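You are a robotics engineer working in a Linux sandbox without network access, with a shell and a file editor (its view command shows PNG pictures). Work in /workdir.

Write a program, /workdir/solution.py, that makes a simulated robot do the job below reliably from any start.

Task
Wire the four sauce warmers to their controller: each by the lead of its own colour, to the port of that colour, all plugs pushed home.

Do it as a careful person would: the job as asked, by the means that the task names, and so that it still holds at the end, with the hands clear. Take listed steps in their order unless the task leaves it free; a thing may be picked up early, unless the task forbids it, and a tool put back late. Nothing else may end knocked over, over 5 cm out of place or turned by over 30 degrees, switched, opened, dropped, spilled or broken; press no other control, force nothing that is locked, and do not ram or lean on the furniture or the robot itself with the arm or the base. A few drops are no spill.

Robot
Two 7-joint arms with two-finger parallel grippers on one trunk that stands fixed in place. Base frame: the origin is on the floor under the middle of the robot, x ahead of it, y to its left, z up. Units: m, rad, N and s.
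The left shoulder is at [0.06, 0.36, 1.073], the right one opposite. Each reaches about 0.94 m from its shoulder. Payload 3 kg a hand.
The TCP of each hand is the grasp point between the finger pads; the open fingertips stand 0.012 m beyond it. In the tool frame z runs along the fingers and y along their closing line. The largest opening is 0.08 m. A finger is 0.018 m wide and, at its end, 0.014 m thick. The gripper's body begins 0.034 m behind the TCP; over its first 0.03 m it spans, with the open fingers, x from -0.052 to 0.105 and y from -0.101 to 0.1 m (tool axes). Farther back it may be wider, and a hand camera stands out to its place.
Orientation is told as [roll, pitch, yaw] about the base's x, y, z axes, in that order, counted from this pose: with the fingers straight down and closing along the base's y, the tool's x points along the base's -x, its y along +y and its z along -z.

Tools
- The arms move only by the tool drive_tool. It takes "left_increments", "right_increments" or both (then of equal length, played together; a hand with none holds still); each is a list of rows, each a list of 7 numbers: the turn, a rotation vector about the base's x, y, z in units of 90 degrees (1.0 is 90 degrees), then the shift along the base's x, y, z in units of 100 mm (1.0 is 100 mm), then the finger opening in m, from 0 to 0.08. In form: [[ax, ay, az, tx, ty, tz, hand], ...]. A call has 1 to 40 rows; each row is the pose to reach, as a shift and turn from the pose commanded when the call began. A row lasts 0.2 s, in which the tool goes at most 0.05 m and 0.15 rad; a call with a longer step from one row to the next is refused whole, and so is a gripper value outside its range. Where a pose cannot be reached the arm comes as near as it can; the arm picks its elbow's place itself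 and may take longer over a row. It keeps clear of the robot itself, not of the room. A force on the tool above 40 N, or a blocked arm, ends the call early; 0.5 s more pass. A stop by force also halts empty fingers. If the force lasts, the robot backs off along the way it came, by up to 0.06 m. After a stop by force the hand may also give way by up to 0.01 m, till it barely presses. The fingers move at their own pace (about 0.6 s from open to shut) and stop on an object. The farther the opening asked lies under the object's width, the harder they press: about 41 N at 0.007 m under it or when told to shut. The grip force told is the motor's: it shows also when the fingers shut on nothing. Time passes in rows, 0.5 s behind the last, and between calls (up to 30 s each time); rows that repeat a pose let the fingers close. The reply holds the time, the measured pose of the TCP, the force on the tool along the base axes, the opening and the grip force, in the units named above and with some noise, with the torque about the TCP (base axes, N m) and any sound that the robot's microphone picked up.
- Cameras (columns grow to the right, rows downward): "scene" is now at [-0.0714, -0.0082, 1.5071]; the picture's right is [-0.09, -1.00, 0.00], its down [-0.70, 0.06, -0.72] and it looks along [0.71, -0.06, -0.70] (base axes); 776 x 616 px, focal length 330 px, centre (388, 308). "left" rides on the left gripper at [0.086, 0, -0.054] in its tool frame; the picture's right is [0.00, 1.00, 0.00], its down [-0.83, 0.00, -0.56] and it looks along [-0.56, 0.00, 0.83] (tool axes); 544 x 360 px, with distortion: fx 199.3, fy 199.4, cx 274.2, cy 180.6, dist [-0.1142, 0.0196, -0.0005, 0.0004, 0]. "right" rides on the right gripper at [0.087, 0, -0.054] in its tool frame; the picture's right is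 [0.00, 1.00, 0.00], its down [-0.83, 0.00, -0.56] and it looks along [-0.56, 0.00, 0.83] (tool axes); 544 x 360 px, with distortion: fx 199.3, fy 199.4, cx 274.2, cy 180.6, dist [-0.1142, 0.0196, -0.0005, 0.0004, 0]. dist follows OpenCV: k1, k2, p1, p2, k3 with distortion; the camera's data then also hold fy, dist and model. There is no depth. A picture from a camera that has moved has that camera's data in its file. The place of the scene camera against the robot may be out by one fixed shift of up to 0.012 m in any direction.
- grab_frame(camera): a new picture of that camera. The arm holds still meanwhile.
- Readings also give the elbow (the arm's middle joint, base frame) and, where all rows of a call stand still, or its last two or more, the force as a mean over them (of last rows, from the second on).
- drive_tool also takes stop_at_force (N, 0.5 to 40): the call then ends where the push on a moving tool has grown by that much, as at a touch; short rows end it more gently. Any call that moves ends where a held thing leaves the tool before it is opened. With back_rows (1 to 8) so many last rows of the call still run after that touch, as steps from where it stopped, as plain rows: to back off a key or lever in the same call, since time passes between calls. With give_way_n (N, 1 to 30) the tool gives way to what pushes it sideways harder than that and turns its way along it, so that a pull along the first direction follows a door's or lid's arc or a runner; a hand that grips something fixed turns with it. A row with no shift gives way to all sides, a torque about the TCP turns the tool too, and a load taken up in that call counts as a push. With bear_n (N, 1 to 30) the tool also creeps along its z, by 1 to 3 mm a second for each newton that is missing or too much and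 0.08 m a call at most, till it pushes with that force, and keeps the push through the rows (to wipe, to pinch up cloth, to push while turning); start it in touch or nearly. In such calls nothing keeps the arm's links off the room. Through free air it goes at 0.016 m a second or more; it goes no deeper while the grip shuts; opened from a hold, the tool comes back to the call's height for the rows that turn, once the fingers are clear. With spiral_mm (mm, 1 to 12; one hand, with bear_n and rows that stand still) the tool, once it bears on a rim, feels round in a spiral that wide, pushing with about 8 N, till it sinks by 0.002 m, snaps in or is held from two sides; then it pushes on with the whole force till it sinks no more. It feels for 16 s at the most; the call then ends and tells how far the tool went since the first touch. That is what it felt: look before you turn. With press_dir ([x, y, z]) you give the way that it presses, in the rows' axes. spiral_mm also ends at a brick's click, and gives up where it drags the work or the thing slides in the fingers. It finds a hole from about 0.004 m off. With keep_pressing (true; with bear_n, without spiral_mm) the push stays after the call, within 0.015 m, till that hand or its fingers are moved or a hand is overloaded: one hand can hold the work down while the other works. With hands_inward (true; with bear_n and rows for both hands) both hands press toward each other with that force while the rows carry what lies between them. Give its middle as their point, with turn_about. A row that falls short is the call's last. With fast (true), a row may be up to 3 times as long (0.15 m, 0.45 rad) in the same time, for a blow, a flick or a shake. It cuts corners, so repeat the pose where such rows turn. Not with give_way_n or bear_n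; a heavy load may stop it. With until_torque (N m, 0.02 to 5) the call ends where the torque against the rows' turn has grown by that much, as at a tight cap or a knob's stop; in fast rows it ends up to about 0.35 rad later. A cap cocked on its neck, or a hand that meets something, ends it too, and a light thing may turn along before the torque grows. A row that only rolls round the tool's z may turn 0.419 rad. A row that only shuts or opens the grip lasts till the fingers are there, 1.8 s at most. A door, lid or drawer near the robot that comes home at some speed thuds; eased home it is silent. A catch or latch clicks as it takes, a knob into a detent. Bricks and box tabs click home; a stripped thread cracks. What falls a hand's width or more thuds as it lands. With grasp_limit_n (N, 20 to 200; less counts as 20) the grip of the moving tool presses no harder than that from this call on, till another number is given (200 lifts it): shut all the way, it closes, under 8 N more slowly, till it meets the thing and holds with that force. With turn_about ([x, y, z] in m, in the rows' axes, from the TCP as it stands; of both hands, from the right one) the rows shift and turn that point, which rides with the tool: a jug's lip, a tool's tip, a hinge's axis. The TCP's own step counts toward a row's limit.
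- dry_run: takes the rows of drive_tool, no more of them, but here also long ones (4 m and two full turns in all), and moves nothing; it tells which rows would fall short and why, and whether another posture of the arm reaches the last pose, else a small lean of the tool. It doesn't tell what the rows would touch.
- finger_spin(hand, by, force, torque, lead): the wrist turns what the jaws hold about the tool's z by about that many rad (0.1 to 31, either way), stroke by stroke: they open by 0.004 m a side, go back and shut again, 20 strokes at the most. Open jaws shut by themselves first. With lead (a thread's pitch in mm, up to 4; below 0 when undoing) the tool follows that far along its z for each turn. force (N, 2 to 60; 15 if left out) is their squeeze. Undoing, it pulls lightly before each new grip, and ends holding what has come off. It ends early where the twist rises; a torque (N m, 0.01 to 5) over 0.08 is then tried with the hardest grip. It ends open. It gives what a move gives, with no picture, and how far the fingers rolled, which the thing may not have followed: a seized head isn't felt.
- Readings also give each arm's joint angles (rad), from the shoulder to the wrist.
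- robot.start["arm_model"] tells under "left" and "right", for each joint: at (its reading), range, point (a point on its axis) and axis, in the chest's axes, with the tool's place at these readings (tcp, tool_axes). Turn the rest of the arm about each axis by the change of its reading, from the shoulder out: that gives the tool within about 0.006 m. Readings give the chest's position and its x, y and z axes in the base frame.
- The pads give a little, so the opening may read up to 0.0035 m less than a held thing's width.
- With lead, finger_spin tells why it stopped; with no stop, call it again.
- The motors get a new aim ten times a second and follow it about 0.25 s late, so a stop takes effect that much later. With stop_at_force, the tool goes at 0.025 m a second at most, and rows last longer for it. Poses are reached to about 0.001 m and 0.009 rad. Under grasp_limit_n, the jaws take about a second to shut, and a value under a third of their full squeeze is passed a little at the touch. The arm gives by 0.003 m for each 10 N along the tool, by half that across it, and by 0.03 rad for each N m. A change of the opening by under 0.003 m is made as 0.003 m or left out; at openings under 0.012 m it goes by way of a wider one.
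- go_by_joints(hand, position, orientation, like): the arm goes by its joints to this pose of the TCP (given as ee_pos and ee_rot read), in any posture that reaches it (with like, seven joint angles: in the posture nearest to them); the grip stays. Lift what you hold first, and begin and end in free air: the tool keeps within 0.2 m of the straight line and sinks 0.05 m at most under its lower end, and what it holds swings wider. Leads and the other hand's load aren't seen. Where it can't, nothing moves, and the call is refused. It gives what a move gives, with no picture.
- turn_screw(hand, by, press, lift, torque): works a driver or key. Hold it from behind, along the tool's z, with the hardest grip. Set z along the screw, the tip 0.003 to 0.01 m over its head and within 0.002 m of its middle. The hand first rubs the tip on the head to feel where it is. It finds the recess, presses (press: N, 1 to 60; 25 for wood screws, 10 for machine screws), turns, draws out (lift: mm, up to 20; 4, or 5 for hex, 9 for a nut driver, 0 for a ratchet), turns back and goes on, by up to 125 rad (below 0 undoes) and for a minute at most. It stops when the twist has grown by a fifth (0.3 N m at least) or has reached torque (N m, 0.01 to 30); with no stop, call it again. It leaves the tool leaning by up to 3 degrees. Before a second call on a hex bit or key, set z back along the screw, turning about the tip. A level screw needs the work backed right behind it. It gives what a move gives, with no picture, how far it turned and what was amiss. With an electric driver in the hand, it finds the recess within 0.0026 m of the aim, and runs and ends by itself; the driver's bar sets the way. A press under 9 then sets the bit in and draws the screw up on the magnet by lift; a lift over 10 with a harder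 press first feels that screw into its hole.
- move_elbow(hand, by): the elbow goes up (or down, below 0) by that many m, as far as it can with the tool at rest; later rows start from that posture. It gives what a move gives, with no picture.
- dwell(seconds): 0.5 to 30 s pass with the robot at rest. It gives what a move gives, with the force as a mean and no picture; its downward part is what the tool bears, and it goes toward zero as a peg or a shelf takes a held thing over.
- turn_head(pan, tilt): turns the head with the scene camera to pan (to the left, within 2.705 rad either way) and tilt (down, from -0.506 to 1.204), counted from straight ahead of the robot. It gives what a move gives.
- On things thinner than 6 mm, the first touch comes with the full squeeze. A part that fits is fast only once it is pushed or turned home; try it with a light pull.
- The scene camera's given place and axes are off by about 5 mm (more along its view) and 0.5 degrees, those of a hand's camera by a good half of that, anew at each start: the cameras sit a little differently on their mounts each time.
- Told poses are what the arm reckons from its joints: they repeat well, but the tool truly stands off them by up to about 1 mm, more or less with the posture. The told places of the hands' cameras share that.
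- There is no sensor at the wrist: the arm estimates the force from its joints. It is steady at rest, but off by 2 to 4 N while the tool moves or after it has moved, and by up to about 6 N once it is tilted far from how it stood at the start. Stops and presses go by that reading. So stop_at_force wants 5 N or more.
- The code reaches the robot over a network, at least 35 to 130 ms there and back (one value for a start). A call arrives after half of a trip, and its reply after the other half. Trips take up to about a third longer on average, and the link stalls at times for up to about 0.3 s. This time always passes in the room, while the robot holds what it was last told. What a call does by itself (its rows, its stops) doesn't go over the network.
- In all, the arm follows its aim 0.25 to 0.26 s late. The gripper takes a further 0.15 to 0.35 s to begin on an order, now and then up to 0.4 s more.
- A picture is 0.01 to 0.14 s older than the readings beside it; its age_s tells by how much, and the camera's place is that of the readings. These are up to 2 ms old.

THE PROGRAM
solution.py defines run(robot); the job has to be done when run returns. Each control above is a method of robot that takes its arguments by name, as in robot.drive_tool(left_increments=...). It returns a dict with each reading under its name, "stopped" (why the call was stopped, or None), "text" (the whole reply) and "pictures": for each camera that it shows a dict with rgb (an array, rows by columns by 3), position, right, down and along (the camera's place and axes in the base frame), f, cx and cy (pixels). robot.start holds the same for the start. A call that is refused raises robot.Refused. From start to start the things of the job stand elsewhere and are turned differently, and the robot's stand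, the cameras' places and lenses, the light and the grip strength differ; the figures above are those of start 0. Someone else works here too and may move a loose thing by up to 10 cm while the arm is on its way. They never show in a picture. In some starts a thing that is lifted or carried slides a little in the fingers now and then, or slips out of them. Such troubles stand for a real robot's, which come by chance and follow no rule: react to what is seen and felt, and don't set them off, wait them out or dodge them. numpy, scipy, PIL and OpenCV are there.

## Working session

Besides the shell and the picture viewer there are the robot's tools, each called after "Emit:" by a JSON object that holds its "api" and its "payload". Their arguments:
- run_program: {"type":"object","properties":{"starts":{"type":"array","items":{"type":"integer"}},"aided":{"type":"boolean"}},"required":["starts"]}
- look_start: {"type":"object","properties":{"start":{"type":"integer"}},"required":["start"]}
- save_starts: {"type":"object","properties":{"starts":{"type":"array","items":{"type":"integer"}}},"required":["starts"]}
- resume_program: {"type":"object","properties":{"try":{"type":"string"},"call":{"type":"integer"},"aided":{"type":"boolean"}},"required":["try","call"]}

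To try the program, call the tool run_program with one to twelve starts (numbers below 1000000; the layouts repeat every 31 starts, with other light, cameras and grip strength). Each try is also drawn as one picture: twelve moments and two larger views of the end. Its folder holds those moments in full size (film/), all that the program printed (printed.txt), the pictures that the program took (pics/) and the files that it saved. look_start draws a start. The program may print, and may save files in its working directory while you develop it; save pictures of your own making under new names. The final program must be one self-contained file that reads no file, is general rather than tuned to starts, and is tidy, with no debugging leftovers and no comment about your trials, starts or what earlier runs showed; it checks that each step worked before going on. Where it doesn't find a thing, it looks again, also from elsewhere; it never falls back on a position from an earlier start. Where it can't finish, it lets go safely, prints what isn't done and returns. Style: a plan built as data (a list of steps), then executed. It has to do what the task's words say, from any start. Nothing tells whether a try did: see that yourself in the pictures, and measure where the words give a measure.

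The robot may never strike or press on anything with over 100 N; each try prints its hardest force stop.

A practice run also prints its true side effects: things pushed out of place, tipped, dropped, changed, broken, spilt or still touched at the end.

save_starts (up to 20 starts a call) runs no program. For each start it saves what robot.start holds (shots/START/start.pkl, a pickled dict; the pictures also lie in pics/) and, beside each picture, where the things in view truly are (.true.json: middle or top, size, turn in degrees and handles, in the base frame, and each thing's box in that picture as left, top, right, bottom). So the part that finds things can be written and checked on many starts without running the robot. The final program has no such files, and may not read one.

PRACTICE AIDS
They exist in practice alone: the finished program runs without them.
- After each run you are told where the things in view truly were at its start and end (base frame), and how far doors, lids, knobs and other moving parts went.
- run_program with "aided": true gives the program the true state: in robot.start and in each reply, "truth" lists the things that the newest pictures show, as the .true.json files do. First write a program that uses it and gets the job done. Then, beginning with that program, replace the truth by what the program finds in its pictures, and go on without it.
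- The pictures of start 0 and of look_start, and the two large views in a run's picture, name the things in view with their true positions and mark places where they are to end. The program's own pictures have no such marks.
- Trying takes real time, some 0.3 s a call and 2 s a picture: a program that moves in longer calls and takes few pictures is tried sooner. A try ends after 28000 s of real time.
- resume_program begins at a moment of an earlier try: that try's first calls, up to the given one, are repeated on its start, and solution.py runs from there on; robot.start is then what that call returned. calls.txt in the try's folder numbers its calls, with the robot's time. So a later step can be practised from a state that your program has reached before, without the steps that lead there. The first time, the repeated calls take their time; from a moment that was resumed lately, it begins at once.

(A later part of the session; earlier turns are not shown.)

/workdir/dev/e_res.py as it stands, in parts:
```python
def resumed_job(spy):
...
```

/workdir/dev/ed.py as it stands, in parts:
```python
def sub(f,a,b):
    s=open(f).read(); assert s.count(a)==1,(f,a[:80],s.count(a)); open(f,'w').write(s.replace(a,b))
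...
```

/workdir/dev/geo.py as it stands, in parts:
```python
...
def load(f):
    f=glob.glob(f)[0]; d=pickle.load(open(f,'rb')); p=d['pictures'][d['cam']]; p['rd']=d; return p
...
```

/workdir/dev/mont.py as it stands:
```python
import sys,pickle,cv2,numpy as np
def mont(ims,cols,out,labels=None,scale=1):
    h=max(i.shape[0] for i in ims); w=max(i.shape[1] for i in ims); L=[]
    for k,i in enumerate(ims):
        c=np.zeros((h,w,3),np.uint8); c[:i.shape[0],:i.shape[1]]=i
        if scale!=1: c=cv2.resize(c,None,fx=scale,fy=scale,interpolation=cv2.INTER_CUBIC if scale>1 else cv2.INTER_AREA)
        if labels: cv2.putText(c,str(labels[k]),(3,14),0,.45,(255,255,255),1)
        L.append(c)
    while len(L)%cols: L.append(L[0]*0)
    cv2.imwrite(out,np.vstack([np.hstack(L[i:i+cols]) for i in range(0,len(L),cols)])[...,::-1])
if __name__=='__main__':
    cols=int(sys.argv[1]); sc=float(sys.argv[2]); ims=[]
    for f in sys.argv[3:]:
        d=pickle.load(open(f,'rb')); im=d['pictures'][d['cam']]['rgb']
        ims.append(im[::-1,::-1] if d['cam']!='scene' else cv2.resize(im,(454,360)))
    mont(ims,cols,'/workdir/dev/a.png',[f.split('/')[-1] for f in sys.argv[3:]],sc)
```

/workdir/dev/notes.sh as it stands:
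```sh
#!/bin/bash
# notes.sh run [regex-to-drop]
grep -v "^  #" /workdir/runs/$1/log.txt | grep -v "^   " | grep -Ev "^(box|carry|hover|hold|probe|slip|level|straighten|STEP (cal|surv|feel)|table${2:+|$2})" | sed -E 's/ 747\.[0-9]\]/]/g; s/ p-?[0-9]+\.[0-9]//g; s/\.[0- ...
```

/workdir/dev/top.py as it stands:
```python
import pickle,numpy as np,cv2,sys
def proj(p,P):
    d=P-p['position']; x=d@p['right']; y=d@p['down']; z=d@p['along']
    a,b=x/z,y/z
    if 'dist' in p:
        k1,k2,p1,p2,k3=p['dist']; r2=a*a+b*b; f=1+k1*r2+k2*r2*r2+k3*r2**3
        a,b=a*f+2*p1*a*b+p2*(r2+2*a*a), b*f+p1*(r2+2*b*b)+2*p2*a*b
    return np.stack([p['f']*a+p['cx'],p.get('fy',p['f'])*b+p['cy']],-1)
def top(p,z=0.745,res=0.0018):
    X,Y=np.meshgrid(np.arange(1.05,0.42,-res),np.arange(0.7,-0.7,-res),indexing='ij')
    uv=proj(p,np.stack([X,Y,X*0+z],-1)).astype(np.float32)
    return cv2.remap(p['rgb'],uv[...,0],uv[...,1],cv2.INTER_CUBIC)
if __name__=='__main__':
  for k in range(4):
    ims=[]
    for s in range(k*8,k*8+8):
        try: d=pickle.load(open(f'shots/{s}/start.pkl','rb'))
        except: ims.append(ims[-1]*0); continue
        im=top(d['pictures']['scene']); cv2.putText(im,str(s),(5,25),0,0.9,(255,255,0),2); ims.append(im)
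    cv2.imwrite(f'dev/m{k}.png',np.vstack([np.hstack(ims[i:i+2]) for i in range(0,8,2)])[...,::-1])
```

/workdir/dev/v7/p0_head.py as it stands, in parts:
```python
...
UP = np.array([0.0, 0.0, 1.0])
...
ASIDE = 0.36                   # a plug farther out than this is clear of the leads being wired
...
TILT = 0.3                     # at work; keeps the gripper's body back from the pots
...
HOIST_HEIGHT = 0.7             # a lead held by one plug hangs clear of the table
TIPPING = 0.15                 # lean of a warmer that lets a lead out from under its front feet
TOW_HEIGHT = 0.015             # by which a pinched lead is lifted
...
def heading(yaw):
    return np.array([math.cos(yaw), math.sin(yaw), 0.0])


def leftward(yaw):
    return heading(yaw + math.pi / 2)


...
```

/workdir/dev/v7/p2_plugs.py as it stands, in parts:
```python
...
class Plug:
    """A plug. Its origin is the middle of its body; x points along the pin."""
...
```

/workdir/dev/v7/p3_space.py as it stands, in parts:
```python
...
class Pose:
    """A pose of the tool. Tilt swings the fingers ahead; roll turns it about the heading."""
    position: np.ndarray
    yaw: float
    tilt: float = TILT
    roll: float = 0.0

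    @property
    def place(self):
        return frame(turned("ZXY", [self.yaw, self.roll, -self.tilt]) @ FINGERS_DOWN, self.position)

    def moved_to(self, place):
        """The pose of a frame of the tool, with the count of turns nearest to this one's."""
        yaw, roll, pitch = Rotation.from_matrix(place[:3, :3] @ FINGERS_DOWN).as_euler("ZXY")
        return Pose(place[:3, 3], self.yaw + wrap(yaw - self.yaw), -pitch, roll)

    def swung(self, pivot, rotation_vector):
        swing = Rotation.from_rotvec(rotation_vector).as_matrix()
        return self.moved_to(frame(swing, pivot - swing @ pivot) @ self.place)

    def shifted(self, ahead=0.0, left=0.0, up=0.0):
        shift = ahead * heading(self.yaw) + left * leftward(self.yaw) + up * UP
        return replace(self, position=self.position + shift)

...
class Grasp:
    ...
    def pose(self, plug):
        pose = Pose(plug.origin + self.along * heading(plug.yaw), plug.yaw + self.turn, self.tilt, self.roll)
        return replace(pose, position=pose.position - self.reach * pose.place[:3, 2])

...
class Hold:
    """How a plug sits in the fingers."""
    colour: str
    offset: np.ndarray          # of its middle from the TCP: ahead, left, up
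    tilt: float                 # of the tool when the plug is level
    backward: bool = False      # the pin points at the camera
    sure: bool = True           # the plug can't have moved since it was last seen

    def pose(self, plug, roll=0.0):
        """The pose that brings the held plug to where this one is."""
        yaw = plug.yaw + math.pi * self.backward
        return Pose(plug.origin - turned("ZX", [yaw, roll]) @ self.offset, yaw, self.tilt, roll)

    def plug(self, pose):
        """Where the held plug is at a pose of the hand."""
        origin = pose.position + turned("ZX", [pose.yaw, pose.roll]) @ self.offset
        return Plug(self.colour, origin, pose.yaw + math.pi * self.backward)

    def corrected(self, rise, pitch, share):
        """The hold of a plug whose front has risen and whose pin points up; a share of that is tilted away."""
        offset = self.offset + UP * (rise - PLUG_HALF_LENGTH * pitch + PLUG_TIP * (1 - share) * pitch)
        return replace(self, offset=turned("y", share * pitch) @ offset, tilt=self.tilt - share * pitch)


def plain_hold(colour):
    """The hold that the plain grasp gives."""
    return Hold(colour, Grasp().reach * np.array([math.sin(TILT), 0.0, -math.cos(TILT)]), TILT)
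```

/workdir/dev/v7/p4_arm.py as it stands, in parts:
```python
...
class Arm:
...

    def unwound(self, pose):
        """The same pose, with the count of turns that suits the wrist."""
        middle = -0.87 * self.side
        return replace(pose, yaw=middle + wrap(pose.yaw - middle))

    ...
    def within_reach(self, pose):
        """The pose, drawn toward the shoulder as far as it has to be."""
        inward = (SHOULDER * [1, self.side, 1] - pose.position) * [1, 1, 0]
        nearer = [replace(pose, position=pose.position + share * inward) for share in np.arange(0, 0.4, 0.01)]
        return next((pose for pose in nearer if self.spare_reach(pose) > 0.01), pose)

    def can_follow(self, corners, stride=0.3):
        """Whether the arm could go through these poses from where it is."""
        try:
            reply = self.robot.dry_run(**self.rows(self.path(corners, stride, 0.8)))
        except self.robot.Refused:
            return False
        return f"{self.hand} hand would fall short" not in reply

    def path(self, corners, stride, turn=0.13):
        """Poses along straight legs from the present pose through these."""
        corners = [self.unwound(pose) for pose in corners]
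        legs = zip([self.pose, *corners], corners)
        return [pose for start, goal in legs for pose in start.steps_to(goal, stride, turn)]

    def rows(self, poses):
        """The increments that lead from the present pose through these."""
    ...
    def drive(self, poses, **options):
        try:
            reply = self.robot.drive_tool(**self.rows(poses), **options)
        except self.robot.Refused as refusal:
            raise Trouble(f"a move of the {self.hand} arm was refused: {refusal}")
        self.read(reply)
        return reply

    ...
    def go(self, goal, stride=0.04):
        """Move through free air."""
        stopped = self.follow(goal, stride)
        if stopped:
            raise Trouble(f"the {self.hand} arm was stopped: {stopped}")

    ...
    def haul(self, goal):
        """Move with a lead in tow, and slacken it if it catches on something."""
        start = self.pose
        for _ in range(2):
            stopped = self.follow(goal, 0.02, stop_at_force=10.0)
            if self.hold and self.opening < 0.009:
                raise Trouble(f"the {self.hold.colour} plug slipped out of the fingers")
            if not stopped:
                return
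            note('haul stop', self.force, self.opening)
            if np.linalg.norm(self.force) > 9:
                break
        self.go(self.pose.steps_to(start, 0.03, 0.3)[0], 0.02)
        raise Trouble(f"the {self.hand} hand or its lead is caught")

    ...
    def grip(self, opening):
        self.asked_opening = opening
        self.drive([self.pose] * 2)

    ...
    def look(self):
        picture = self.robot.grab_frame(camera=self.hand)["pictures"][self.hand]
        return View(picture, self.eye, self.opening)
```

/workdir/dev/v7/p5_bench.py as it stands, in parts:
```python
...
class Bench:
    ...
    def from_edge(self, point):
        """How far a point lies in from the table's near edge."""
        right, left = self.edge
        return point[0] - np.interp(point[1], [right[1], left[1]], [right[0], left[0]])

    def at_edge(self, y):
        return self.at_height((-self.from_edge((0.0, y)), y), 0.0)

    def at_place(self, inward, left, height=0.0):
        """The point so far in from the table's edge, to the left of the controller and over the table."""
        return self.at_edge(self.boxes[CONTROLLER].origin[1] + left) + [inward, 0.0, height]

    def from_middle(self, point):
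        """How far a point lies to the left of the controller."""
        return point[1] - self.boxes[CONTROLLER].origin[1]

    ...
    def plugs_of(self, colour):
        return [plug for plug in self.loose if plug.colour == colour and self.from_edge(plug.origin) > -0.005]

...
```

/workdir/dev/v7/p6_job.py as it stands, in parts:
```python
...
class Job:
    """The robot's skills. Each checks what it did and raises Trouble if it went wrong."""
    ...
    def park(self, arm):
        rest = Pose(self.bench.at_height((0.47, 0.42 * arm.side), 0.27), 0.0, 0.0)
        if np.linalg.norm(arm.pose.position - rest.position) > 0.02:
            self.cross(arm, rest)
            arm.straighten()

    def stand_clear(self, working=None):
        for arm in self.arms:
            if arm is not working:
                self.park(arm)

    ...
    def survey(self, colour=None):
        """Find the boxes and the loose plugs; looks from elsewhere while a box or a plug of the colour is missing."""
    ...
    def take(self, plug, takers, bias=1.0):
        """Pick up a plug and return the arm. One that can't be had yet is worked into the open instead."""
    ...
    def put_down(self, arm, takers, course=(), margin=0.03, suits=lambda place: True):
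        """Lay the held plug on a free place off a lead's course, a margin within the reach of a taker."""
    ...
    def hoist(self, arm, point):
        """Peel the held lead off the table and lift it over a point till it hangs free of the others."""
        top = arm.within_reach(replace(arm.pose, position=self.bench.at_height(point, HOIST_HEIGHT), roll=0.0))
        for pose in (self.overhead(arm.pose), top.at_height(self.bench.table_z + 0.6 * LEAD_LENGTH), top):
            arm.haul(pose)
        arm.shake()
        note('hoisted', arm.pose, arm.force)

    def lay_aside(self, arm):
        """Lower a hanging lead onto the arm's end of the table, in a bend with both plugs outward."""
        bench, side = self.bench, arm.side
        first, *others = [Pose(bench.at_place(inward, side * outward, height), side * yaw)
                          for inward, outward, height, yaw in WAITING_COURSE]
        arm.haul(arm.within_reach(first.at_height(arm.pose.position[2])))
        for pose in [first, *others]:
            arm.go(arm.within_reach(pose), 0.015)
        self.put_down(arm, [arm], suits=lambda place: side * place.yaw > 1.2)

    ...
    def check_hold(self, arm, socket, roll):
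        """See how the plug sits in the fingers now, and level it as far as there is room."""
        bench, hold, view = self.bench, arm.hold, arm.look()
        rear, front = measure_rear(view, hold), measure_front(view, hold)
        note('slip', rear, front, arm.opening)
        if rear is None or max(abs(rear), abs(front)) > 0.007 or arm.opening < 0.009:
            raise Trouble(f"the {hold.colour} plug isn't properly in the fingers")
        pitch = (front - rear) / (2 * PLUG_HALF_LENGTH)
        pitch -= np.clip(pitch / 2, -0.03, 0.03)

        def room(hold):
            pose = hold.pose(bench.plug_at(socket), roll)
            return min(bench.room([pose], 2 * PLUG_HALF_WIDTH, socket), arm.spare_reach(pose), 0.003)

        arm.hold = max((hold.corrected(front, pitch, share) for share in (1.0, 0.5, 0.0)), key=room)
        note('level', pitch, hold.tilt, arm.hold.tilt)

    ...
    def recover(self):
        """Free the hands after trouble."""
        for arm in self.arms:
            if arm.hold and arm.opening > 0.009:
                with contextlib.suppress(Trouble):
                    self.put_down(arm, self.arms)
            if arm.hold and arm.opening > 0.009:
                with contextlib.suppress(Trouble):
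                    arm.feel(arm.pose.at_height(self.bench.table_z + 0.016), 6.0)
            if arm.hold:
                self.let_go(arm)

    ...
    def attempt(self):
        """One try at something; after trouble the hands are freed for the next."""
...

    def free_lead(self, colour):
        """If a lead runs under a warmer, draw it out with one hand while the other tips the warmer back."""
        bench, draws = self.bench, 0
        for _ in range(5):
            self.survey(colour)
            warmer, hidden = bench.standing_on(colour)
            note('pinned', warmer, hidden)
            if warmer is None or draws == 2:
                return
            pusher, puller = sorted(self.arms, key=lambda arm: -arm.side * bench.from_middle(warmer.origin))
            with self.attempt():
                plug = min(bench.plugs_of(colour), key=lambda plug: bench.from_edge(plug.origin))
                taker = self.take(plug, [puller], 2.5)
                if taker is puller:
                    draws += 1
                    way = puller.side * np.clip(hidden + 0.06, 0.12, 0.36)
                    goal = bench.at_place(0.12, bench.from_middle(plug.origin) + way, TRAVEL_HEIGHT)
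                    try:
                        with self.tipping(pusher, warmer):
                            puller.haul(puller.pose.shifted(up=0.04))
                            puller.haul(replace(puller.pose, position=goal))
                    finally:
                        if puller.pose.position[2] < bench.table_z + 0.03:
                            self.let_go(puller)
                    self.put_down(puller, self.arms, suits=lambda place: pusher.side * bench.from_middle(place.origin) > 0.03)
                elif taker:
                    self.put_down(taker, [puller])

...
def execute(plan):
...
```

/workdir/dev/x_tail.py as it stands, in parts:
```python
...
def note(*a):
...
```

```bash
cd /workdir/dev; cat seq.py | head -40; for s in 64 65 67 68 72 73 74 75 76 77 78; do echo "== $s"; ./notes.sh 046_start$s | awk '/STEP wire red/,/STEP inspect/' | grep -v STEP | cut -c1-110 | head -13; done
```

```text
# python3 seq.py rundir [first last N] : top views of each survey
from t_common import *
import re,os
W=.72
def tops(run,lo=0,hi=9999,N=12,res=.0027):
    fs=[f for f in sorted(glob.glob('/workdir/runs/'+run+'/p[0-9]*.pkl')) if lo<=int(re.findall(r'/p(\d+)',f)[0])<=hi]
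    X,Y=np.meshgrid(np.arange(.88,.44,-res),np.arange(W,-W,-res),indexing='ij'); P=np.dstack([X,Y,0*X+.744])
    cur={}; out=[]; lab=[]; last=None
    for f in fs:
        d=rd(f); h=d['cam']
        if h=='scene': continue
        pos=d[h+'_ee_pos']
        if abs(pos[2]-.98)>.015 or abs(d[h+'_ee_rot'][1])>.1 or abs(pos[1])>.25: continue
        v=View.__new__(View); v.picture=d['pictures'][h]; v.camera=picture_frame(v.picture)
        uv=v.project(P).astype(np.float32); cur[h]=cv2.remap(v.picture['rgb'],uv[...,0],uv[...,1],cv2.INTER_CUBIC)
        if len(cur)==2:
            im=np.where((Y>0)[...,None],cur['left'],cur['right']); cur={}
            small=cv2.GaussianBlur(im[50:200].astype(np.float32),(0,0),1.5); small=small[...,0]-small[...,2]+abs(small[...,0]-small[...,1])
            if last is None or np.mean(abs(small-last)>25)>.004: out.append((255*(im/255.)**.8).astype(np.uint8)); lab.append(run[4:]+' '+os.path.basename(f)[:4]); last=small
            if len(out)>=N: break
    return out,lab
if __name__=='__main__':
    O=[];L=[]
    for a in sys.argv[1:]:
        p=a.split(':'); o,l=tops(p[0],*map(int,p[1:])); O+=o; L+=l
    mont(O,3,'/workdir/dev/a.png',L)
== 64
fetch the red port red[572 -605 746] y250 red[676 -626 746] y264 | way @369 p69
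take red[572 -605 746] y250 0.2995 right G(a0 u0.00 t0.30 r0.00 c1 e0) @370 p69
seat the red port 0.0015 True @401 p73
fetch the red warmer red[714 -409 746] y287 | way @409 p76
take red[714 -409 746] y287 1.7155 right G(a0 u0.00 t0.30 r0.23 c1 e0) @410 p76
put red[571. -266 746] y-57 0.0480 0.0000 @417 p77
fetch the red warmer red[571 -269 746] y296 | way @430 p80
take red[571 -269 746] y296 0.3655 left G(a0 u0.00 t0.30 r0.00 c1 e0) @432 p80
seat the red warmer 0.0021 True @474 p84
== 65
fetch the red port red[609 -645 746] y250 red[728 -677 746] y263 | way @369 p69
take red[609 -645 746] y250 0.5519 right G(a0 u0.00 t0.30 r0.00 c1 e0) @370 p69
seat the red port 0.0020 True @400 p73
fetch the red warmer red[749 -478 746] y301 | way @408 p76
take red[749 -478 746] y301 2.1356 right G(a0 u0.00 t0.30 r0.23 c1 e0) @409 p76
put red[636. -94 746] y-57 0.0220 0.0000 @416 p77
fetch the red warmer red[639. -111 746] y323 | way @430 p80
take red[639. -111 746] y323 1.7400 left G(a0 u0.00 t0.30 r0.00 c1 e-24) @432 p80
put red[636. -94 746] y-57 0.0220 0.0329 @441 p81
fetch the red warmer red[641 -105 746] y321 | way @455 p84
take red[641 -105 746] y321 1.7400 left G(a0 u0.00 t0.30 r0.00 c1 e-24) @457 p84
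put red[636. -94 746] y-57 0.0220 0.0290 @466 p85
fetch the red warmer red[640 -104 746] y321 | way @480 p88
== 67
fetch the red port red[613 -526 747. ] y250 red[726 -538 746] y257 | way @417 p77
take red[613 -526 747. ] y250 1.3039 right G(a0 u0.00 t0.30 r0.00 c1 e0) @418 p77
put red[593. -252 747. ] y-57 0.1000 0.0000 @425 p78
fetch the red port red[570 -260 747. ] y242 red[721 -529 746] y262 | way @439 p81
take red[570 -260 747. ] y242 0.5488 left G(a0 u0.00 t0.30 r0.12 c1 e0) @441 p81
seat the red port 0.0014 True @471 p85
fetch the red warmer red[742 -328 747. ] y294 | way @479 p88
take red[742 -328 747. ] y294 1.6820 right G(a0 u0.00 t0.30 r0.23 c1 e0) @480 p88
put red[645. -192 747. ] y-57 0.0000 0.0045 @487 p89
fetch the red warmer red[689 -271 747. ] y293 | way @500 p92
take red[689 -271 747. ] y293 1.2614 right G(a0 u0.00 t0.30 r0.00 c1 e0) @501 p92
put red[619. -177 747. ] y-57 0.0480 0.0000 @508 p93
fetch the red warmer red[669 -257 747. ] y286 | way @522 p96
== 68
fetch the red port red[652 -566 746] y263 red[729 -584 746] y258 | way @371 p69
take red[652 -566 746] y263 0.2721 right G(a0 u0.00 t0.30 r0.00 c1 e0) @372 p69
seat the red port 0.0014 True @402 p73
fetch the red warmer red[754 -381 746] y296 | way @410 p76
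take red[754 -381 746] y296 1.6099 right G(a0 u0.00 t0.30 r0.23 c1 e0) @411 p76
put red[623. -225 746] y-57 0.0480 0.0352 @418 p77
fetch the red warmer red[623 -225 746] y304 | way @431 p80
take red[623 -225 746] y304 0.5824 left G(a0 u0.00 t0.30 r0.00 c5 e0) @433 p80
seat the red warmer 0.0017 True @468 p84
== 72
fetch the red port red[603 -698 ] y249 red[721 -732 ] y269 | way @394 p73
take red[603 -698 ] y249 0.4239 right G(a0 u0.00 t0.30 r0.00 c1 e0) @395 p73
seat the red port 0.0014 True @425 p77
fetch the red warmer red[743 -523 ] y291 | way @433 p80
take red[743 -523 ] y291 3.2994 right G(a0 u2.69 t0.30 r-0.12 c1 e0) @434 p80
put red[619. -162 ] y-86 0.0480 0.0000 @441 p81
fetch the red warmer red[716 -169 ] y288 | way @454 p84
take red[717 -169 ] y291 5.1020 left G(a-5 u0.45 t0.30 r0.12 c1 e0) @458 p85
rake P[738. -160. 758.] y-2 t0.30 r0.00 -0.0006 @458 p85
TROUBLE there is no room behind the red plug @458 p85
fetch the red warmer red[717 -168 ] y291 | way @465 p88
take red[717 -168 ] y291 5.2380 left G(a-5 u0.45 t0.30 r0.12 c1 e0) @467 p88
haul stop [-0 -2 -9] 0.0119 @475 p89
== 73
fetch the red port red[632 -489 746] y259 red[725 -531 746] y258 | way @467 p91
take red[632 -489 746] y259 1.3000 right G(a0 u0.00 t0.30 r0.00 c1 e0) @468 p91
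put red[619. -230 746] y-57 0.0480 0.0000 @475 p92
hanging None @505 p100
TROUBLE found no loose red plug @505 p100
hanging None @529 p108
TROUBLE found no loose red plug @529 p108
hanging None @553 p116
TROUBLE found no loose red plug @553 p116
hanging None @577 p124
TROUBLE found no loose red plug @577 p124
hanging None @602 p132
TROUBLE found no loose red plug @602 p132
== 74
fetch the red port red[566 -570 746] y263 red[677 -590 746] y272 | way @382 p72
take red[566 -570 746] y263 0.8284 right G(a0 u0.00 t0.30 r0.00 c1 e0) @383 p72
seat the red port 0.0012 True @414 p76
fetch the red warmer red[635. -382 746] y301 | way @422 p79
take red[635. -382 746] y301 1.7653 right G(a0 u0.00 t0.30 r0.00 c1 e0) @423 p79
put red[571. -259 746] y-57 0.0480 0.0005 @430 p80
fetch the red warmer red[550 -266 746] y297 | way @444 p83
take red[550 -266 746] y297 0.7847 left G(a0 u0.00 t0.30 r0.00 c1 e0) @446 p83
on edge 0.0172 0.3500 @453 p84
seat the red warmer 0.0015 True @482 p87
== 75
fetch the red port red[575. -545 746] y253 red[678 -591 746] y255 | way @400 p77
take red[575. -545 746] y253 0.2728 right G(a0 u0.00 t0.30 r0.00 c1 e0) @401 p77
seat the red port 0.0012 True @431 p81
fetch the red warmer red[693 -369 746] y287 | way @439 p84
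take red[693 -369 746] y287 2.0780 right G(a0 u0.00 t0.00 r0.23 c1 e0) @440 p84
put red[584. -254 746] y-57 0.0220 0.0000 @447 p85
fetch the red warmer red[610 -329 746] y276 | way @460 p88
take red[610 -329 746] y276 1.2705 right G(a0 u0.00 t0.30 r0.00 c1 e0) @461 p88
put red[571. -224 746] y-57 0.0480 0.0070 @468 p89
fetch the red warmer red[601 -267 746] y281 | way @482 p92
take red[601 -267 746] y281 0.5574 left G(a0 u0.00 t0.30 r0.00 c1 e0) @485 p92
seat the red warmer 0.0009 True @516 p96
== 76
fetch the red port red[576 -651 746] y253 red[676. -679 746] y259 | way @434 p80
take red[576 -651 746] y253 0.4262 right G(a0 u0.00 t0.30 r0.00 c1 e0) @435 p80
seat the red port 0.0023 True @465 p84
fetch the red warmer red[721 -475 746] y285 | way @473 p87
take red[721 -475 746] y285 1.5915 right G(a0 u0.00 t0.30 r0.00 c1 e0) @474 p87
put red[558. -275 746] y-57 0.0740 0.0000 @481 p88
fetch the red warmer red[520 -317 746] y277 | way @495 p91
take red[520 -317 746] y277 0.7291 left G(a0 u0.00 t0.30 r0.00 c1 e0) @497 p91
seat the red warmer 0.0013 True @529 p95
== 77
fetch the red port red[579 -602. 747. ] y257 red[678 -633 747. ] y257 | way @469 p87
take red[579 -602. 747. ] y257 0.6419 right G(a0 u0.00 t0.30 r0.00 c1 e0) @470 p87
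seat the red port 0.0012 True @501 p91
fetch the red warmer red[712 -427 747. ] y288 | way @509 p94
take red[712 -427 747. ] y288 1.7365 right G(a0 u0.00 t0.30 r0.00 c1 e0) @510 p94
put red[558. -273 747. ] y-57 0.0740 0.0000 @517 p95
fetch the red warmer red[593 -373 747. ] y277 | way @531 p98
take red[593 -373 747. ] y277 1.6895 right G(a0 u0.00 t0.30 r0.00 c1 e0) @532 p98
put red[545. -243 747. ] y-57 0.1000 0.0169 @539 p99
fetch the red warmer red[578 -358 747. ] y284 | way @553 p102
take red[578 -358 747. ] y284 1.7362 right G(a0 u0.00 t0.30 r0.00 c1 e0) @554 p102
put red[584. -123 747. ] y-86 0.0220 0.0000 @561 p103
fetch the red warmer red[602 -146 747. ] y259 | way @575 p106
== 78
fetch the red port red[604 -563. ] y269 red[669 -583 ] y282 | way @419 p76
take red[604 -563. ] y269 0.5191 right G(a0 u0.00 t0.30 r0.00 c1 e0) @420 p76
seat the red port 0.0012 True @452 p80
fetch the red warmer red[695 -372 ] y265 | way @460 p83
take red[695 -372 ] y265 1.8890 right G(a0 u0.00 t0.00 r0.00 c1 e0) @461 p83
put red[584. -254 ] y-57 0.0220 0.0000 @468 p84
fetch the red warmer red[581 -256 ] y285 | way @482 p87
take red[581 -256 ] y285 0.6051 left G(a0 u0.00 t0.30 r0.00 c1 e0) @484 p87
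seat the red warmer 0.0059 False @510 p91
seat the red warmer 0.0010 True @527 p92
```

```bash
cd /workdir/dev; cat e_res.py e_tmp.py e_aside.py x_tail.py build.sh; sed -n 1,200p x_log.py; grep -n "STEP wire" ../runs/046_start{73,65,72,77}/log.txt
```

```text
def resumed_job(spy):
    start = dict(spy.start); start['pictures'] = {}
    for h in HANDS:
        rep = spy.grab_frame(camera=h); pics = {**start['pictures'], **rep['pictures']}; start.update(rep); start['pictures'] = pics
    spy.start = start; spy.last.update(start)
    job = Job(spy); b = job.bench
    for arm in job.arms: job.rise(arm)
    job.stand_clear(); job.calibrate(); job.survey(); job.surveyed = False
    T = [t for h in HANDS for t in spy.grab_frame(camera=h)['truth']]
    b.filled = {s for c in COLOURS for s in (Socket(CONTROLLER, c), Socket(c, c))
                if any(t['name'] == c + ' plug' and np.linalg.norm(t['centre'] - b.plug_at(s).origin) < 0.012 for t in T)}
    b.home = set(b.filled); b.felt_home = set(b.filled); log('filled', *map(str, b.filled))
    return job

def _run(spy):
    job = Job(spy)
    for arm in job.arms:
        for shift in VANTAGE_SHIFTS:
            job.overlook(arm, np.add(shift, (-0.11, 0, 0)))
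            arm.go(replace(arm.pose, tilt=-0.3))
            arm.look(); arm.grip(0.035); arm.look()
        job.overlook(arm); arm.look()
        job.cross(arm, Pose(np.array([0.68, 0.12 * arm.side, 0.91]), 0.0, 0.0)); arm.look()
        job.park(arm)

def _run(spy):
    job = Job(spy)
    execute([(job.calibrate,), (job.survey,), (job.feel_table,)])
    _hoist = job.hoist
    def hoist(arm, point):
        _hoist(arm, point); spy.tag = 'hang'; spy.grab_frame(camera='scene'); spy.tag = ''
    job.hoist = hoist
    execute(wiring_plan(job)[:2]); job.survey()
MAX_TROUBLES, MAX_CLOCK = 12, 2600
class Abort(Exception): pass
def _fmt(a):
    if isinstance(a, Plug): return f"{a.colour}{np.round(a.origin*1000,1)} y{math.degrees(a.yaw):.0f} p{math.degrees(a.pitch):.1f}"
    if isinstance(a, Box): return f"{np.round(a.origin*1000,1)} y{math.degrees(a.yaw):.1f}"
    if isinstance(a, Pose): return f"P{np.round(a.position*1000)} y{math.degrees(a.yaw):.0f} t{a.tilt:.2f} r{a.roll:.2f}"
    if isinstance(a, Grasp): return f"G(a{a.along*1000:.0f} u{a.turn:.2f} t{a.tilt:.2f} r{a.roll:.2f} c{a.clearance*1000:.0f} e{a.entry*1000:.0f})"
    if isinstance(a, np.ndarray): return str(np.round(a, 1))
    if isinstance(a, float): return f"{a:.4f}"
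    return str(a)
def note(*a):
    log(*map(_fmt, a), '@%d p%d' % (_SPY.calls, _SPY.n) if not a[0].startswith('  ') else '')
    if a[0] == 'TROUBLE':
        _SPY.troubles += 1
        if _SPY.troubles > MAX_TROUBLES: raise Abort('troubles')
    if a[0] in ('fetch', 'STEP') and _SPY.last['clock'] > MAX_CLOCK: raise Abort('clock')
    if _SPY.truth:
        for x in a:
            if isinstance(x, Plug) and x.origin[2] > .2 and a[0] in ('hover', 'hanging', 'hanging near'):
                P = tplugs(_SPY, x.colour)
                if P: log('      err', np.round((x.origin - min(P, key=lambda p: np.linalg.norm(p - x.origin))) * 1000, 1)); break
_run = run
def run(robot):
    global _SPY
    _SPY = Spy(robot); _SPY.troubles = 0
    try: _run(_SPY)
    except Abort as e: print('abort', e)
    except Exception:
        import traceback; log(traceback.format_exc()); print(traceback.format_exc()[-400:])
#!/bin/bash
cd /workdir/dev
P="p0_head.py p1_vision.py p2_plugs.py p3_space.py p4_arm.py p5_bench.py p6_job.py"
if [ "$1" = final ]; then cat $P | grep -v '^ *note(' > ../solution.py; else cat $P x_log.py x_tail.py $2 > ../solution.py; fi
cd ..; python3 -m py_compile solution.py; python3 -m pyflakes solution.py 2>/dev/null; wc -l solution.py


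# ---- dev only
import pickle, time
_LOG = open('log.txt', 'a')
np.set_printoptions(precision=4, suppress=True, linewidth=200)
def log(*a): print(*a, file=_LOG, flush=True)
class Spy:
    def __init__(s, r): s.r = r; s.start = r.start; s.Refused = r.Refused; s.n = 0; s.calls = 0; s.truth = r.start.get('truth'); s.last = dict(r.start); s.tag = ''
    def __getattr__(s, name):
        def call(**kw):
            t = time.time(); rep = getattr(s.r, name)(**kw); s.calls += 1
            s.truth = rep.get('truth', s.truth)
            if name == 'grab_frame':
                s.n += 1; pickle.dump({**s.last, **rep, 'cam': kw['camera']}, open(f'p{s.n:03d}_{s.tag}_{kw["camera"]}.pkl', 'wb'))
                log(f'  #{s.calls} pic {s.n} {kw["camera"]}')
            elif name == 'dry_run': log(f'  #{s.calls} dry', [(k, str(rep[k])[:150]) for k in rep if 'short' in k], '%.1fs' % (time.time() - t))
            else:
                s.last.update(rep)
                for h in HANDS:
                    if h + '_increments' in kw or kw.get('hand') == h:
                        extra = [l for l in rep['text'].split('\n') if 'joints allow' not in l and not l.startswith(('left_', 'right_', 'clock', 'chest', 'head', 'truth'))]
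                        log(f"  #{s.calls} [{rep['clock']:.1f} {time.time()-t:.0f}s] {h[0]}{len(kw.get(h+'_increments',[]))}", rep[h+'_ee_pos'], rep[h+'_ee_rot'], 'F', rep[h+'_wrist_force'], 'op', rep[h+'_opening'], {k: v for k, v in kw.items() if 'incr' not in k} or '', rep['stopped'] or '', extra or '')
            return rep
        return call
def tplugs(spy, c): return [np.array(t['centre']) for t in spy.truth or [] if t['name'] == c + ' plug']
../runs/046_start73/log.txt:135:STEP wire green @107 p24
../runs/046_start73/log.txt:314:STEP wire blue @225 p44
../runs/046_start73/log.txt:505:STEP wire yellow @353 p67
../runs/046_start73/log.txt:661:STEP wire red @459 p88
../runs/046_start65/log.txt:134:STEP wire green @104 p22
../runs/046_start65/log.txt:256:STEP wire blue @179 p34
../runs/046_start65/log.txt:411:STEP wire yellow @280 p52
../runs/046_start65/log.txt:539:STEP wire red @361 p66
../runs/046_start72/log.txt:140:STEP wire green @109 p24
../runs/046_start72/log.txt:261:STEP wire blue @183 p36
../runs/046_start72/log.txt:456:STEP wire yellow @304 p54
../runs/046_start72/log.txt:580:STEP wire red @382 p68
../runs/046_start77/log.txt:133:STEP wire green @104 p22
../runs/046_start77/log.txt:286:STEP wire blue @201 p38
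../runs/046_start77/log.txt:550:STEP wire yellow @379 p70
../runs/046_start77/log.txt:680:STEP wire red @461 p84
```

```bash
cd /workdir/dev; cat > /tmp/e.py <<'E'
from ed import *
sub('p0_head.py','''TIPPING = 0.15 ''','''PASSING_GRIP = 0.06            # how far under a plug the other hand takes its lead
TIPPING = 0.15 ''')
sub('p3_space.py','''    sure: bool = True           # the plug can't have moved since it was last seen
''','''    sure: bool = True           # the plug can't have moved since it was last seen
    least_opening: float = 0.009    # at less than this, it has slipped out
''')
sub('p4_arm.py','''    def unwound(self, pose):''','''    @property
    def is_holding(self):
        return self.hold is not None and self.opening > self.hold.least_opening

    def unwound(self, pose):''')
sub('p4_arm.py','''            if self.hold and self.opening < 0.009:''','''            if self.hold and not self.is_holding:''')
sub('p6_job.py','''            if arm.hold and arm.opening > 0.009:
                with contextlib.suppress(Trouble):
                    self.put_down(arm, self.arms)
            if arm.hold and arm.opening > 0.009:
''','''            if arm.is_holding:
                with contextlib.suppress(Trouble):
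                    self.put_down(arm, self.arms)
            if arm.is_holding:
''')
sub('p6_job.py','''0.007 or arm.opening < 0.009:''','''0.007 or not arm.is_holding:''')
sub('p6_job.py','''    def lay_aside(self, arm):''','''    def pass_across(self, giver, taker):
        """Turn a hoisted lead's plug upright, and let the other hand pinch the lead just under it.

        Returns the arm that holds the lead in the end.
        """
        plug = Plug(giver.hold.colour, self.bench.at_edge(0.0) + [0.08, 0.0, HOIST_HEIGHT - 0.05], taker.side * math.pi / 2)
        level = giver.hold.pose(plug)
        upright = level.swung(plug.origin, -math.pi / 2 * leftward(plug.yaw))
        pinch = Pose(plug.origin - PASSING_GRIP * UP, -plug.yaw, math.pi / 2)
        ready = pinch.shifted(-0.12)
        if not (giver.can_follow([level, upright]) and taker.can_follow([replace(ready, tilt=TILT).shifted(-0.1), ready])):
            return giver
        giver.go(level, 0.02)
        giver.go(upright, 0.02)
        taker.asked_opening = 0.05
        taker.go(replace(ready, tilt=TILT).shifted(-0.1))
        taker.go(ready)
        note('ready', taker.look())
        taker.go(pinch, 0.01)
        note('there', taker.look())
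        taker.grip(0.0)
        note('passing', taker.opening, taker.pose, giver.pose, taker.force, giver.force)
        giver.grip(0.04)
        taker.hold = Hold(plug.colour, np.array([PASSING_GRIP, 0.0, -0.007]), 0.0, sure=False, least_opening=0.001)
        giver.hold = None
        giver.go(replace(upright, position=upright.position - 0.12 * heading(plug.yaw)), 0.02)
        giver.go(replace(level, position=upright.position - 0.22 * heading(plug.yaw)))
        self.park(giver)
        taker.go(replace(pinch, tilt=TILT), 0.02)
        return taker

    def lay_aside(self, arm):''')
sub('p6_job.py','''    def free_lead(self, colour):''','''    def bring_over(self, colour):
        """Get a lead that waits at the far end of the table to the end where its warmer stands."""
        bench = self.bench
        taker, giver = sorted(self.arms, key=lambda arm: -arm.side * bench.from_middle(bench.boxes[colour].origin))
        for _ in range(4):
            self.survey(colour)
            far = [plug for plug in bench.plugs_of(colour) if giver.side * bench.from_middle(plug.origin) > ASIDE]
            note('bring over', *far)
            if not far:
                return
            with self.attempt():
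                plug = min(far, key=lambda plug: bench.from_edge(plug.origin))
                if self.take(plug, [giver]):
                    self.hoist(giver, bench.at_place(0.11, bench.from_middle(plug.origin) - 0.15 * giver.side))
                    self.lay_aside(self.pass_across(giver, taker))

    def free_lead(self, colour):''')
E
PYTHONPATH=. python3 /tmp/e.py; cat e_res.py > e_tmp.py; cat >> e_tmp.py <<'E'

def _run(spy):
    job = resumed_job(spy)
    execute([(job.bring_over, 'red'), (job.wire, 'red')]); job.survey()
E
./build.sh dev e_tmp.py; sed -n 459,462p ../runs/046_start73/calls.txt | cut -c1-150
```

```text
2331 solution.py
459 993.2 s grab_frame
460 994.3 s drive_tool
461 996.6 s drive_tool
462 996.6 s grab_frame
```

Emit:
{"api": "resume_program", "payload": {"try": "046_start73", "call": 459, "aided": true}}

```text
start 73: the program ran to its end; ended at 1885 s after 471 calls; force stops 0; side effects: sw red lead a on the floor; sw red lead b on the floor; picture: runs/048_start73/film.png
truly, at the start (base frame, m): red lead middle [0.641, -0.188, 0.742]; red plug middle [0.609, -0.041, 0.746], turned -71.0 degrees; red plug middle [0.653, -0.038, 0.746], turned 8.0 degrees; yellow lead middle [0.673, 0.248, 0.742]; yellow plug middle [0.711, 0.114, 0.746], turned 69.0 degrees; yellow plug middle [0.755, 0.117, 0.746], turned 110.0 degrees; green lead middle [0.757, -0.18, 0.742]; green plug middle [0.712, -0.049, 0.746], turned 171.0 degrees; green plug middle [0.75, -0.027, 0.746], turned 102.0 degrees; blue lead middle [0.717, 0.411, 0.742]; blue plug middle [0.701, 0.267, 0.746], turned 73.0 degrees; blue plug middle [0.744, 0.26, 0.746], turned 86.0 degrees; gravy warmer middle [0.836, 0.453, 0.808], turned -79.0 degrees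; curry warmer middle [0.846, 0.282, 0.808], turned -85.0 degrees; pesto warmer middle [0.86, -0.09, 0.808], turned -90.0 degrees; cream warmer middle [0.852, -0.226, 0.808], turned -94.0 degrees
truly, at the end (base frame, m): red lead middle [0.625, -0.345, 0.005]; red plug middle [0.51, -0.325, 0.009], turned 0.0 degrees; red plug middle [0.507, -0.265, 0.007], turned -62.0 degrees; yellow lead middle [0.719, 0.263, 0.756]; yellow plug middle [0.793, 0.167, 0.774], turned -29.0 degrees; yellow plug middle [0.767, 0.275, 0.774], turned 44.0 degrees; green lead middle [0.647, -0.041, 0.752]; green plug middle [0.781, -0.09, 0.774], turned -12.0 degrees; green plug middle [0.782, 0.035, 0.774], turned -57.0 degrees; blue lead middle [0.653, -0.067, 0.755]; blue plug middle [0.773, -0.22, 0.774], turned -123.0 degrees; blue plug middle [0.786, 0.079, 0.774], turned -118.0 degrees; cream warmer middle [0.852, -0.226, 0.808], turned -94.0 degrees; curry warmer middle [0.846, 0.282, 0.808], turned -85.0 degrees; pesto warmer middle [0.86, -0.09, 0.808], turned -90.0 degrees; warmer controller middle [0.862, 0.096, 0.771], turned -94.0 degrees
Trouble in the step wire: no plug is home in the red port.
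```

```bash
cd /workdir/dev; ./notes.sh 048_start73 | head -14;  awk '/^hoisted/,/TROUBLE|^put/' ../runs/048_start73/log.txt | cut -c1-330 | head -40
```

```text
filled the yellow warmer the yellow port the blue warmer the green port the green warmer the blue port
STEP bring_over red @34 p16
bring over red[632 -489 746] y258 red[726 -532 746] y256 @38 p18
take red[632 -490 746] y259 0.2732 right G(a0 u0.00 t0.30 r0.00 c1 e0) @42 p19
hoisted P[536. -344. 1440.] y-101 t0.30 r0.00 [-1 1. 1] @53 p20
put red[779. -530 746] y-86 0.0000 0.0000 @62 p20
bring over red[670 -544 746] y232 red[779 -531 746] y276 @73 p22
take red[669 -543 746] y240 0.4407 right G(a0 u0.22 t0.30 r0.00 c1 e0) @77 p23
hoisted P[542. -388. 1440.] y-105 t0.30 r0.00 [1 0 0] @88 p24
put red[727. -530 746] y-86 0.0000 0.0007 @97 p24
bring over red[627 -463 746] y274 red[730. -532 746] y260 @108 p26
take red[627 -463. 746] y274 0.4510 right G(a0 u0.00 t0.15 r0.00 c1 e0) @113 p27
hoisted P[548. -322. 1439.] y-86 t0.15 r0.00 [-0 0 2] @124 p28
put red[779. -530 746] y-86 0.0000 0.0000 @133 p28
hoisted P[ 536. -344. 1440.] y-101 t0.30 r0.00 [-1.9  1.   1.2] @53 p20
  #54 dry [('right hand would fall short', 'row 5, 6 (row 5: the arm is stretched; short by 0.056 m and 4.398 rad; another posture of the arm reaches the last pose)')] 1.2s
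  #55 [1090.0 17s] r20 [0.5348, -0.4265, 1.4405] [-0.003, -0.298, 0.799] F [-1.2, 0.7, 1.3] op 0.0122 {'stop_at_force': 10.0}  
  #56 [1091.7 7s] r6 [0.5355, -0.4513, 1.4399] [0.005, -0.3, 1.573] F [1.0, 0.3, 0.9] op 0.0122 {'stop_at_force': 10.0}  
  #57 [1094.7 10s] r12 [0.6316, -0.4711, 1.2906] [-0.002, -0.302, 1.565] F [-0.1, 2.2, 2.7] op 0.0122   
  #58 [1097.5 10s] r11 [0.632, -0.3605, 1.1794] [0.0, -0.302, 1.572] F [-1.3, 0.1, 2.2] op 0.0122   
  #59 [1099.9 9s] r9 [0.6622, -0.3199, 1.1201] [0.0, -0.297, 0.522] F [1.7, 2.1, 2.6] op 0.0122   
  #60 [1102.3 8s] r9 [0.7016, -0.3205, 1.0704] [0.0, -0.298, -0.518] F [-1.8, 2.7, 2.4] op 0.0122   
  #61 [1104.7 8s] r9 [0.7322, -0.3603, 1.0096] [0.002, -0.302, -1.576] F [-2.5, 0.9, 1.2] op 0.0122   
  #62 [1108.2 13s] r15 [0.7329, -0.5201, 0.8602] [0.002, -0.3, -1.573] F [-0.6, 2.3, 2.4] op 0.0122   
put red[ 779.  -530.3  746.5] y-86 p0.0 0.0000 0.0000 @62 p20
hoisted P[ 542. -388. 1440.] y-105 t0.30 r0.00 [1.3 0.3 0.5] @88 p24
  #89 dry [('right hand would fall short', 'row 5, 6 (row 5: the arm is stretched; short by 0.062 m and 4.328 rad; another posture of the arm reaches the last pose)')] 1.1s
  #90 [1189.6 15s] r20 [0.5369, -0.4344, 1.4394] [0.004, -0.302, 0.682] F [0.3, 1.4, 1.8] op 0.0122 {'stop_at_force': 10.0}  
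  #91 [1191.7 7s] r7 [0.5347, -0.4514, 1.4405] [-0.002, -0.3, 1.576] F [-1.7, 3.1, 0.2] op 0.0122 {'stop_at_force': 10.0}  
  #92 [1194.9 9s] r13 [0.6323, -0.4705, 1.2904] [-0.002, -0.297, 1.576] F [-0.1, 1.8, 2.1] op 0.0122   
  #93 [1197.6 8s] r11 [0.6321, -0.3606, 1.1798] [0.0, -0.302, 1.566] F [-0.7, 1.0, 0.9] op 0.0122   
  #94 [1200.0 7s] r9 [0.6612, -0.321, 1.1203] [0.001, -0.302, 0.52] F [1.5, 2.3, 1.9] op 0.0122   
  #95 [1202.3 7s] r9 [0.703, -0.3198, 1.0701] [0.005, -0.298, -0.522] F [-2.3, 1.4, 0.6] op 0.0122   
  #96 [1205.0 7s] r9 [0.7316, -0.3603, 1.0097] [-0.003, -0.302, -1.566] F [-0.4, 1.4, 2.2] op 0.0122   
  #97 [1208.5 9s] r15 [0.7321, -0.5199, 0.8602] [0.004, -0.295, -1.573] F [-1.4, 0.3, 0.8] op 0.0122   
put red[ 727.  -530.3  746.5] y-86 p0.0 0.0000 0.0007 @97 p24
hoisted P[ 548. -322. 1439.] y-86 t0.15 r0.00 [-0.7  0.8  2.2] @124 p28
  #125 dry [('right hand would fall short', 'row 3, 4, 5 (row 3: joint 1 at its end (1 is at the shoulder); short by 0.045 m and 0.401 rad; another posture of the arm reaches the last pose)')] 0.5s
  #126 [1288.8 16s] r20 [0.5359, -0.4295, 1.4399] [0.003, -0.274, 1.056] F [-0.5, 2.4, -0.7] op 0.0122 {'stop_at_force': 10.0}  
  #127 [1290.3 5s] r4 [0.5348, -0.4518, 1.4388] [-0.002, -0.306, 1.574] F [-1.9, 1.5, 1.4] op 0.0122 {'stop_at_force': 10.0}  
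  #128 [1293.3 9s] r12 [0.6322, -0.4701, 1.2901] [0.001, -0.298, 1.573] F [0.0, 2.3, 3.1] op 0.0122   
  #129 [1296.1 9s] r11 [0.6317, -0.3602, 1.18] [0.002, -0.298, 1.564] F [-2.1, 0.6, 1.7] op 0.0122   
  #130 [1298.5 7s] r9 [0.6625, -0.3204, 1.1198] [-0.003, -0.3, 0.525] F [0.1, 1.8, 3.3] op 0.0122   
  #131 [1300.9 7s] r9 [0.7018, -0.3205, 1.0702] [0.002, -0.3, -0.519] F [-1.7, -0.1, 2.8] op 0.0122   
  #132 [1303.4 8s] r9 [0.7318, -0.36, 1.0097] [0.001, -0.304, -1.571] F [0.2, 1.3, 1.9] op 0.0122   
  #133 [1307.0 11s] r15 [0.7322, -0.521, 0.8612] [0.001, -0.293, -1.569] F [-2.3, 1.1, 1.9] op 0.0122   
put red[ 779.  -530.3  746.5] y-86 p0.0 0.0000 0.0000 @133 p28
hoisted P[ 555. -362. 1440.] y-93 t0.29 r-0.00 [ 0.   0.7 -0.5] @159 p32
  #160 dry [('right hand would fall short', 'row 4, 5 (row 4: joint 1 at its end (1 is at the shoulder); short by 0.082 m and 4.817 rad; another posture of the arm reaches the last pose)')] 0.9s
  #161 [1387.7 14s] r20 [0.5386, -0.4348, 1.4392] [0.0, -0.295, 0.93] F [-0.4, 4.5, 4.0] op 0.0122 {'stop_at_force': 10.0}  
  #162 [1389.2 5s] r5 [0.5346, -0.4508, 1.4402] [0.0, -0.3, 1.567] F [-0.7, 1.5, 0.5] op 0.0122 {'stop_at_force': 10.0}  
  #163 [1392.4 9s] r13 [0.6321, -0.4701, 1.2898] [0.002, -0.3, 1.578] F [-2.8, 2.6, 3.2] op 0.0122   
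  #164 [1395.2 8s] r11 [0.6317, -0.3603, 1.1803] [0.001, -0.3, 1.567] F [-1.0, -0.2, 1.0] op 0.0122   
  #165 [1397.5 7s] r9 [0.6619, -0.3209, 1.1195] [-0.002, -0.297, 0.52] F [0.0, 0.8, 1.2] op 0.0122   
```

```bash
cd /workdir/dev; python3 - <<'E'
import pickle,numpy as np
st=pickle.load(open('/workdir/shots/0/start.pkl','rb'))
m=st['arm_model']['right']
print(m.keys() if isinstance(m,dict) else type(m))
for k,v in m.items():
    if isinstance(v,list) and isinstance(v[0],dict):
        for j in v: print(j)
    else: print(k,v)
E
grep -n "def \|ik" geo.py | head -20
```

```text
dict_keys(['at', 'range', 'point', 'axis', 'slides', 'tcp', 'tool_axes'])
at [0.18256, -0.34819, 0.1487, 2.37347, 0.05742, 1.11265, 0.30439]
range [[-2.86234, 2.86234], [-1.72788, 1.72788], [-2.86234, 2.86234], [0.10472, 3.03687], [-2.86234, 2.86234], [-0.57596, 3.12414], [-3.64774, 2.07694]]
point [[0.06, -0.36, 0.0], [0.06, -0.36, 0.0], [-0.046, -0.3796, 0.297], [0.0272, -0.3536, 0.3249], [0.39, -0.2376, 0.2292], [0.39, -0.2376, 0.2292], [0.4742, -0.2117, 0.1222]]
axis [[0.0, 0.0, 1.0], [-0.1815, 0.9834, 0.0], [-0.3355, -0.0619, 0.94], [-0.3164, 0.9473, -0.0505], [0.8578, 0.2629, -0.4417], [-0.2926, 0.9562, 0.0009], [0.0003, 0.0011, -1.0]]
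slides [False, False, False, False, False, False, False]
tcp [0.4742, -0.2116, 0.0222]
tool_axes [[-1.0, 0.0075, -0.0003], [0.0075, 1.0, 0.0011], [0.0003, 0.0011, -1.0]]
6:def load(f):
8:def rays(p,uv):
13:def tri(os,ds):
16:def rect(p,o,ex,ey,ur,vr,res,grid=None):
26:def dark(p,u,v,r=8):
```

```bash
cd /workdir/dev; cat > e_tmp.py <<'E'

def _run(spy):
    job = Job(spy); L, R = job.arms
    job.stand_clear()
    R.go(R.within_reach(Pose(np.array([.6, -.4, 1.44]), -1.57)))
    R.grip(0.012)
    R.go(replace(R.pose, yaw=1.57), 0.04)
    def dry(arm, poses):
        rep = spy.r.dry_run(**arm.rows(arm.path(poses, 0.08, 0.25)))
        return str(rep.get(f"{arm.hand} hand would fall short", 'ok'))[:70]
    for x, z in ((.58, 1.39), (.63, 1.39), (.58, 1.33)):
        for yaw in (1.57, 1.3):
            p = np.array([x, 0, z])
            print(x, z, yaw, 'R', dry(R, [Pose(p, yaw, 1.87)]), '| Rb', dry(R, [replace(R.pose, yaw=-1.57), Pose(p, yaw - math.pi, -1.27)]),
                  '| L', dry(L, [Pose(p + [0, .35, -.06], -yaw, .3), Pose(p + [0, .12, -.06], -yaw, 1.57), Pose(p + [0, 0, -.06], -yaw, 1.57)]))
    plug = Plug('red', np.array([.6, 0, 1.39]), math.pi / 2)
    up = plain_hold('red').pose(plug).swung(plug.origin, -math.pi / 2 * leftward(plug.yaw))
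    R.go(up); print(R.joints)
    pinch = Pose(plug.origin - 0.06 * UP, -plug.yaw, math.pi / 2)
    L.asked_opening = 0.05
    L.go(replace(pinch, tilt=TILT).shifted(-.35)); L.go(pinch.shifted(-.12))
    spy.grab_frame(camera='scene')
    for d in (.04, .02, .01, 0, -.01):
        rep = L.drive(L.path([pinch.shifted(-d)], .01)); print(d, L.pose.position, L.joints, rep['stopped'], L.force, [l for l in rep['text'].split('\n') if 'short' in l or 'clear' in l])
    spy.turn_head(pan=0.0, tilt=0.2); spy.grab_frame(camera='scene'); L.look(); R.look()
E
./build.sh dev e_tmp.py
```

```text
2338 solution.py
```

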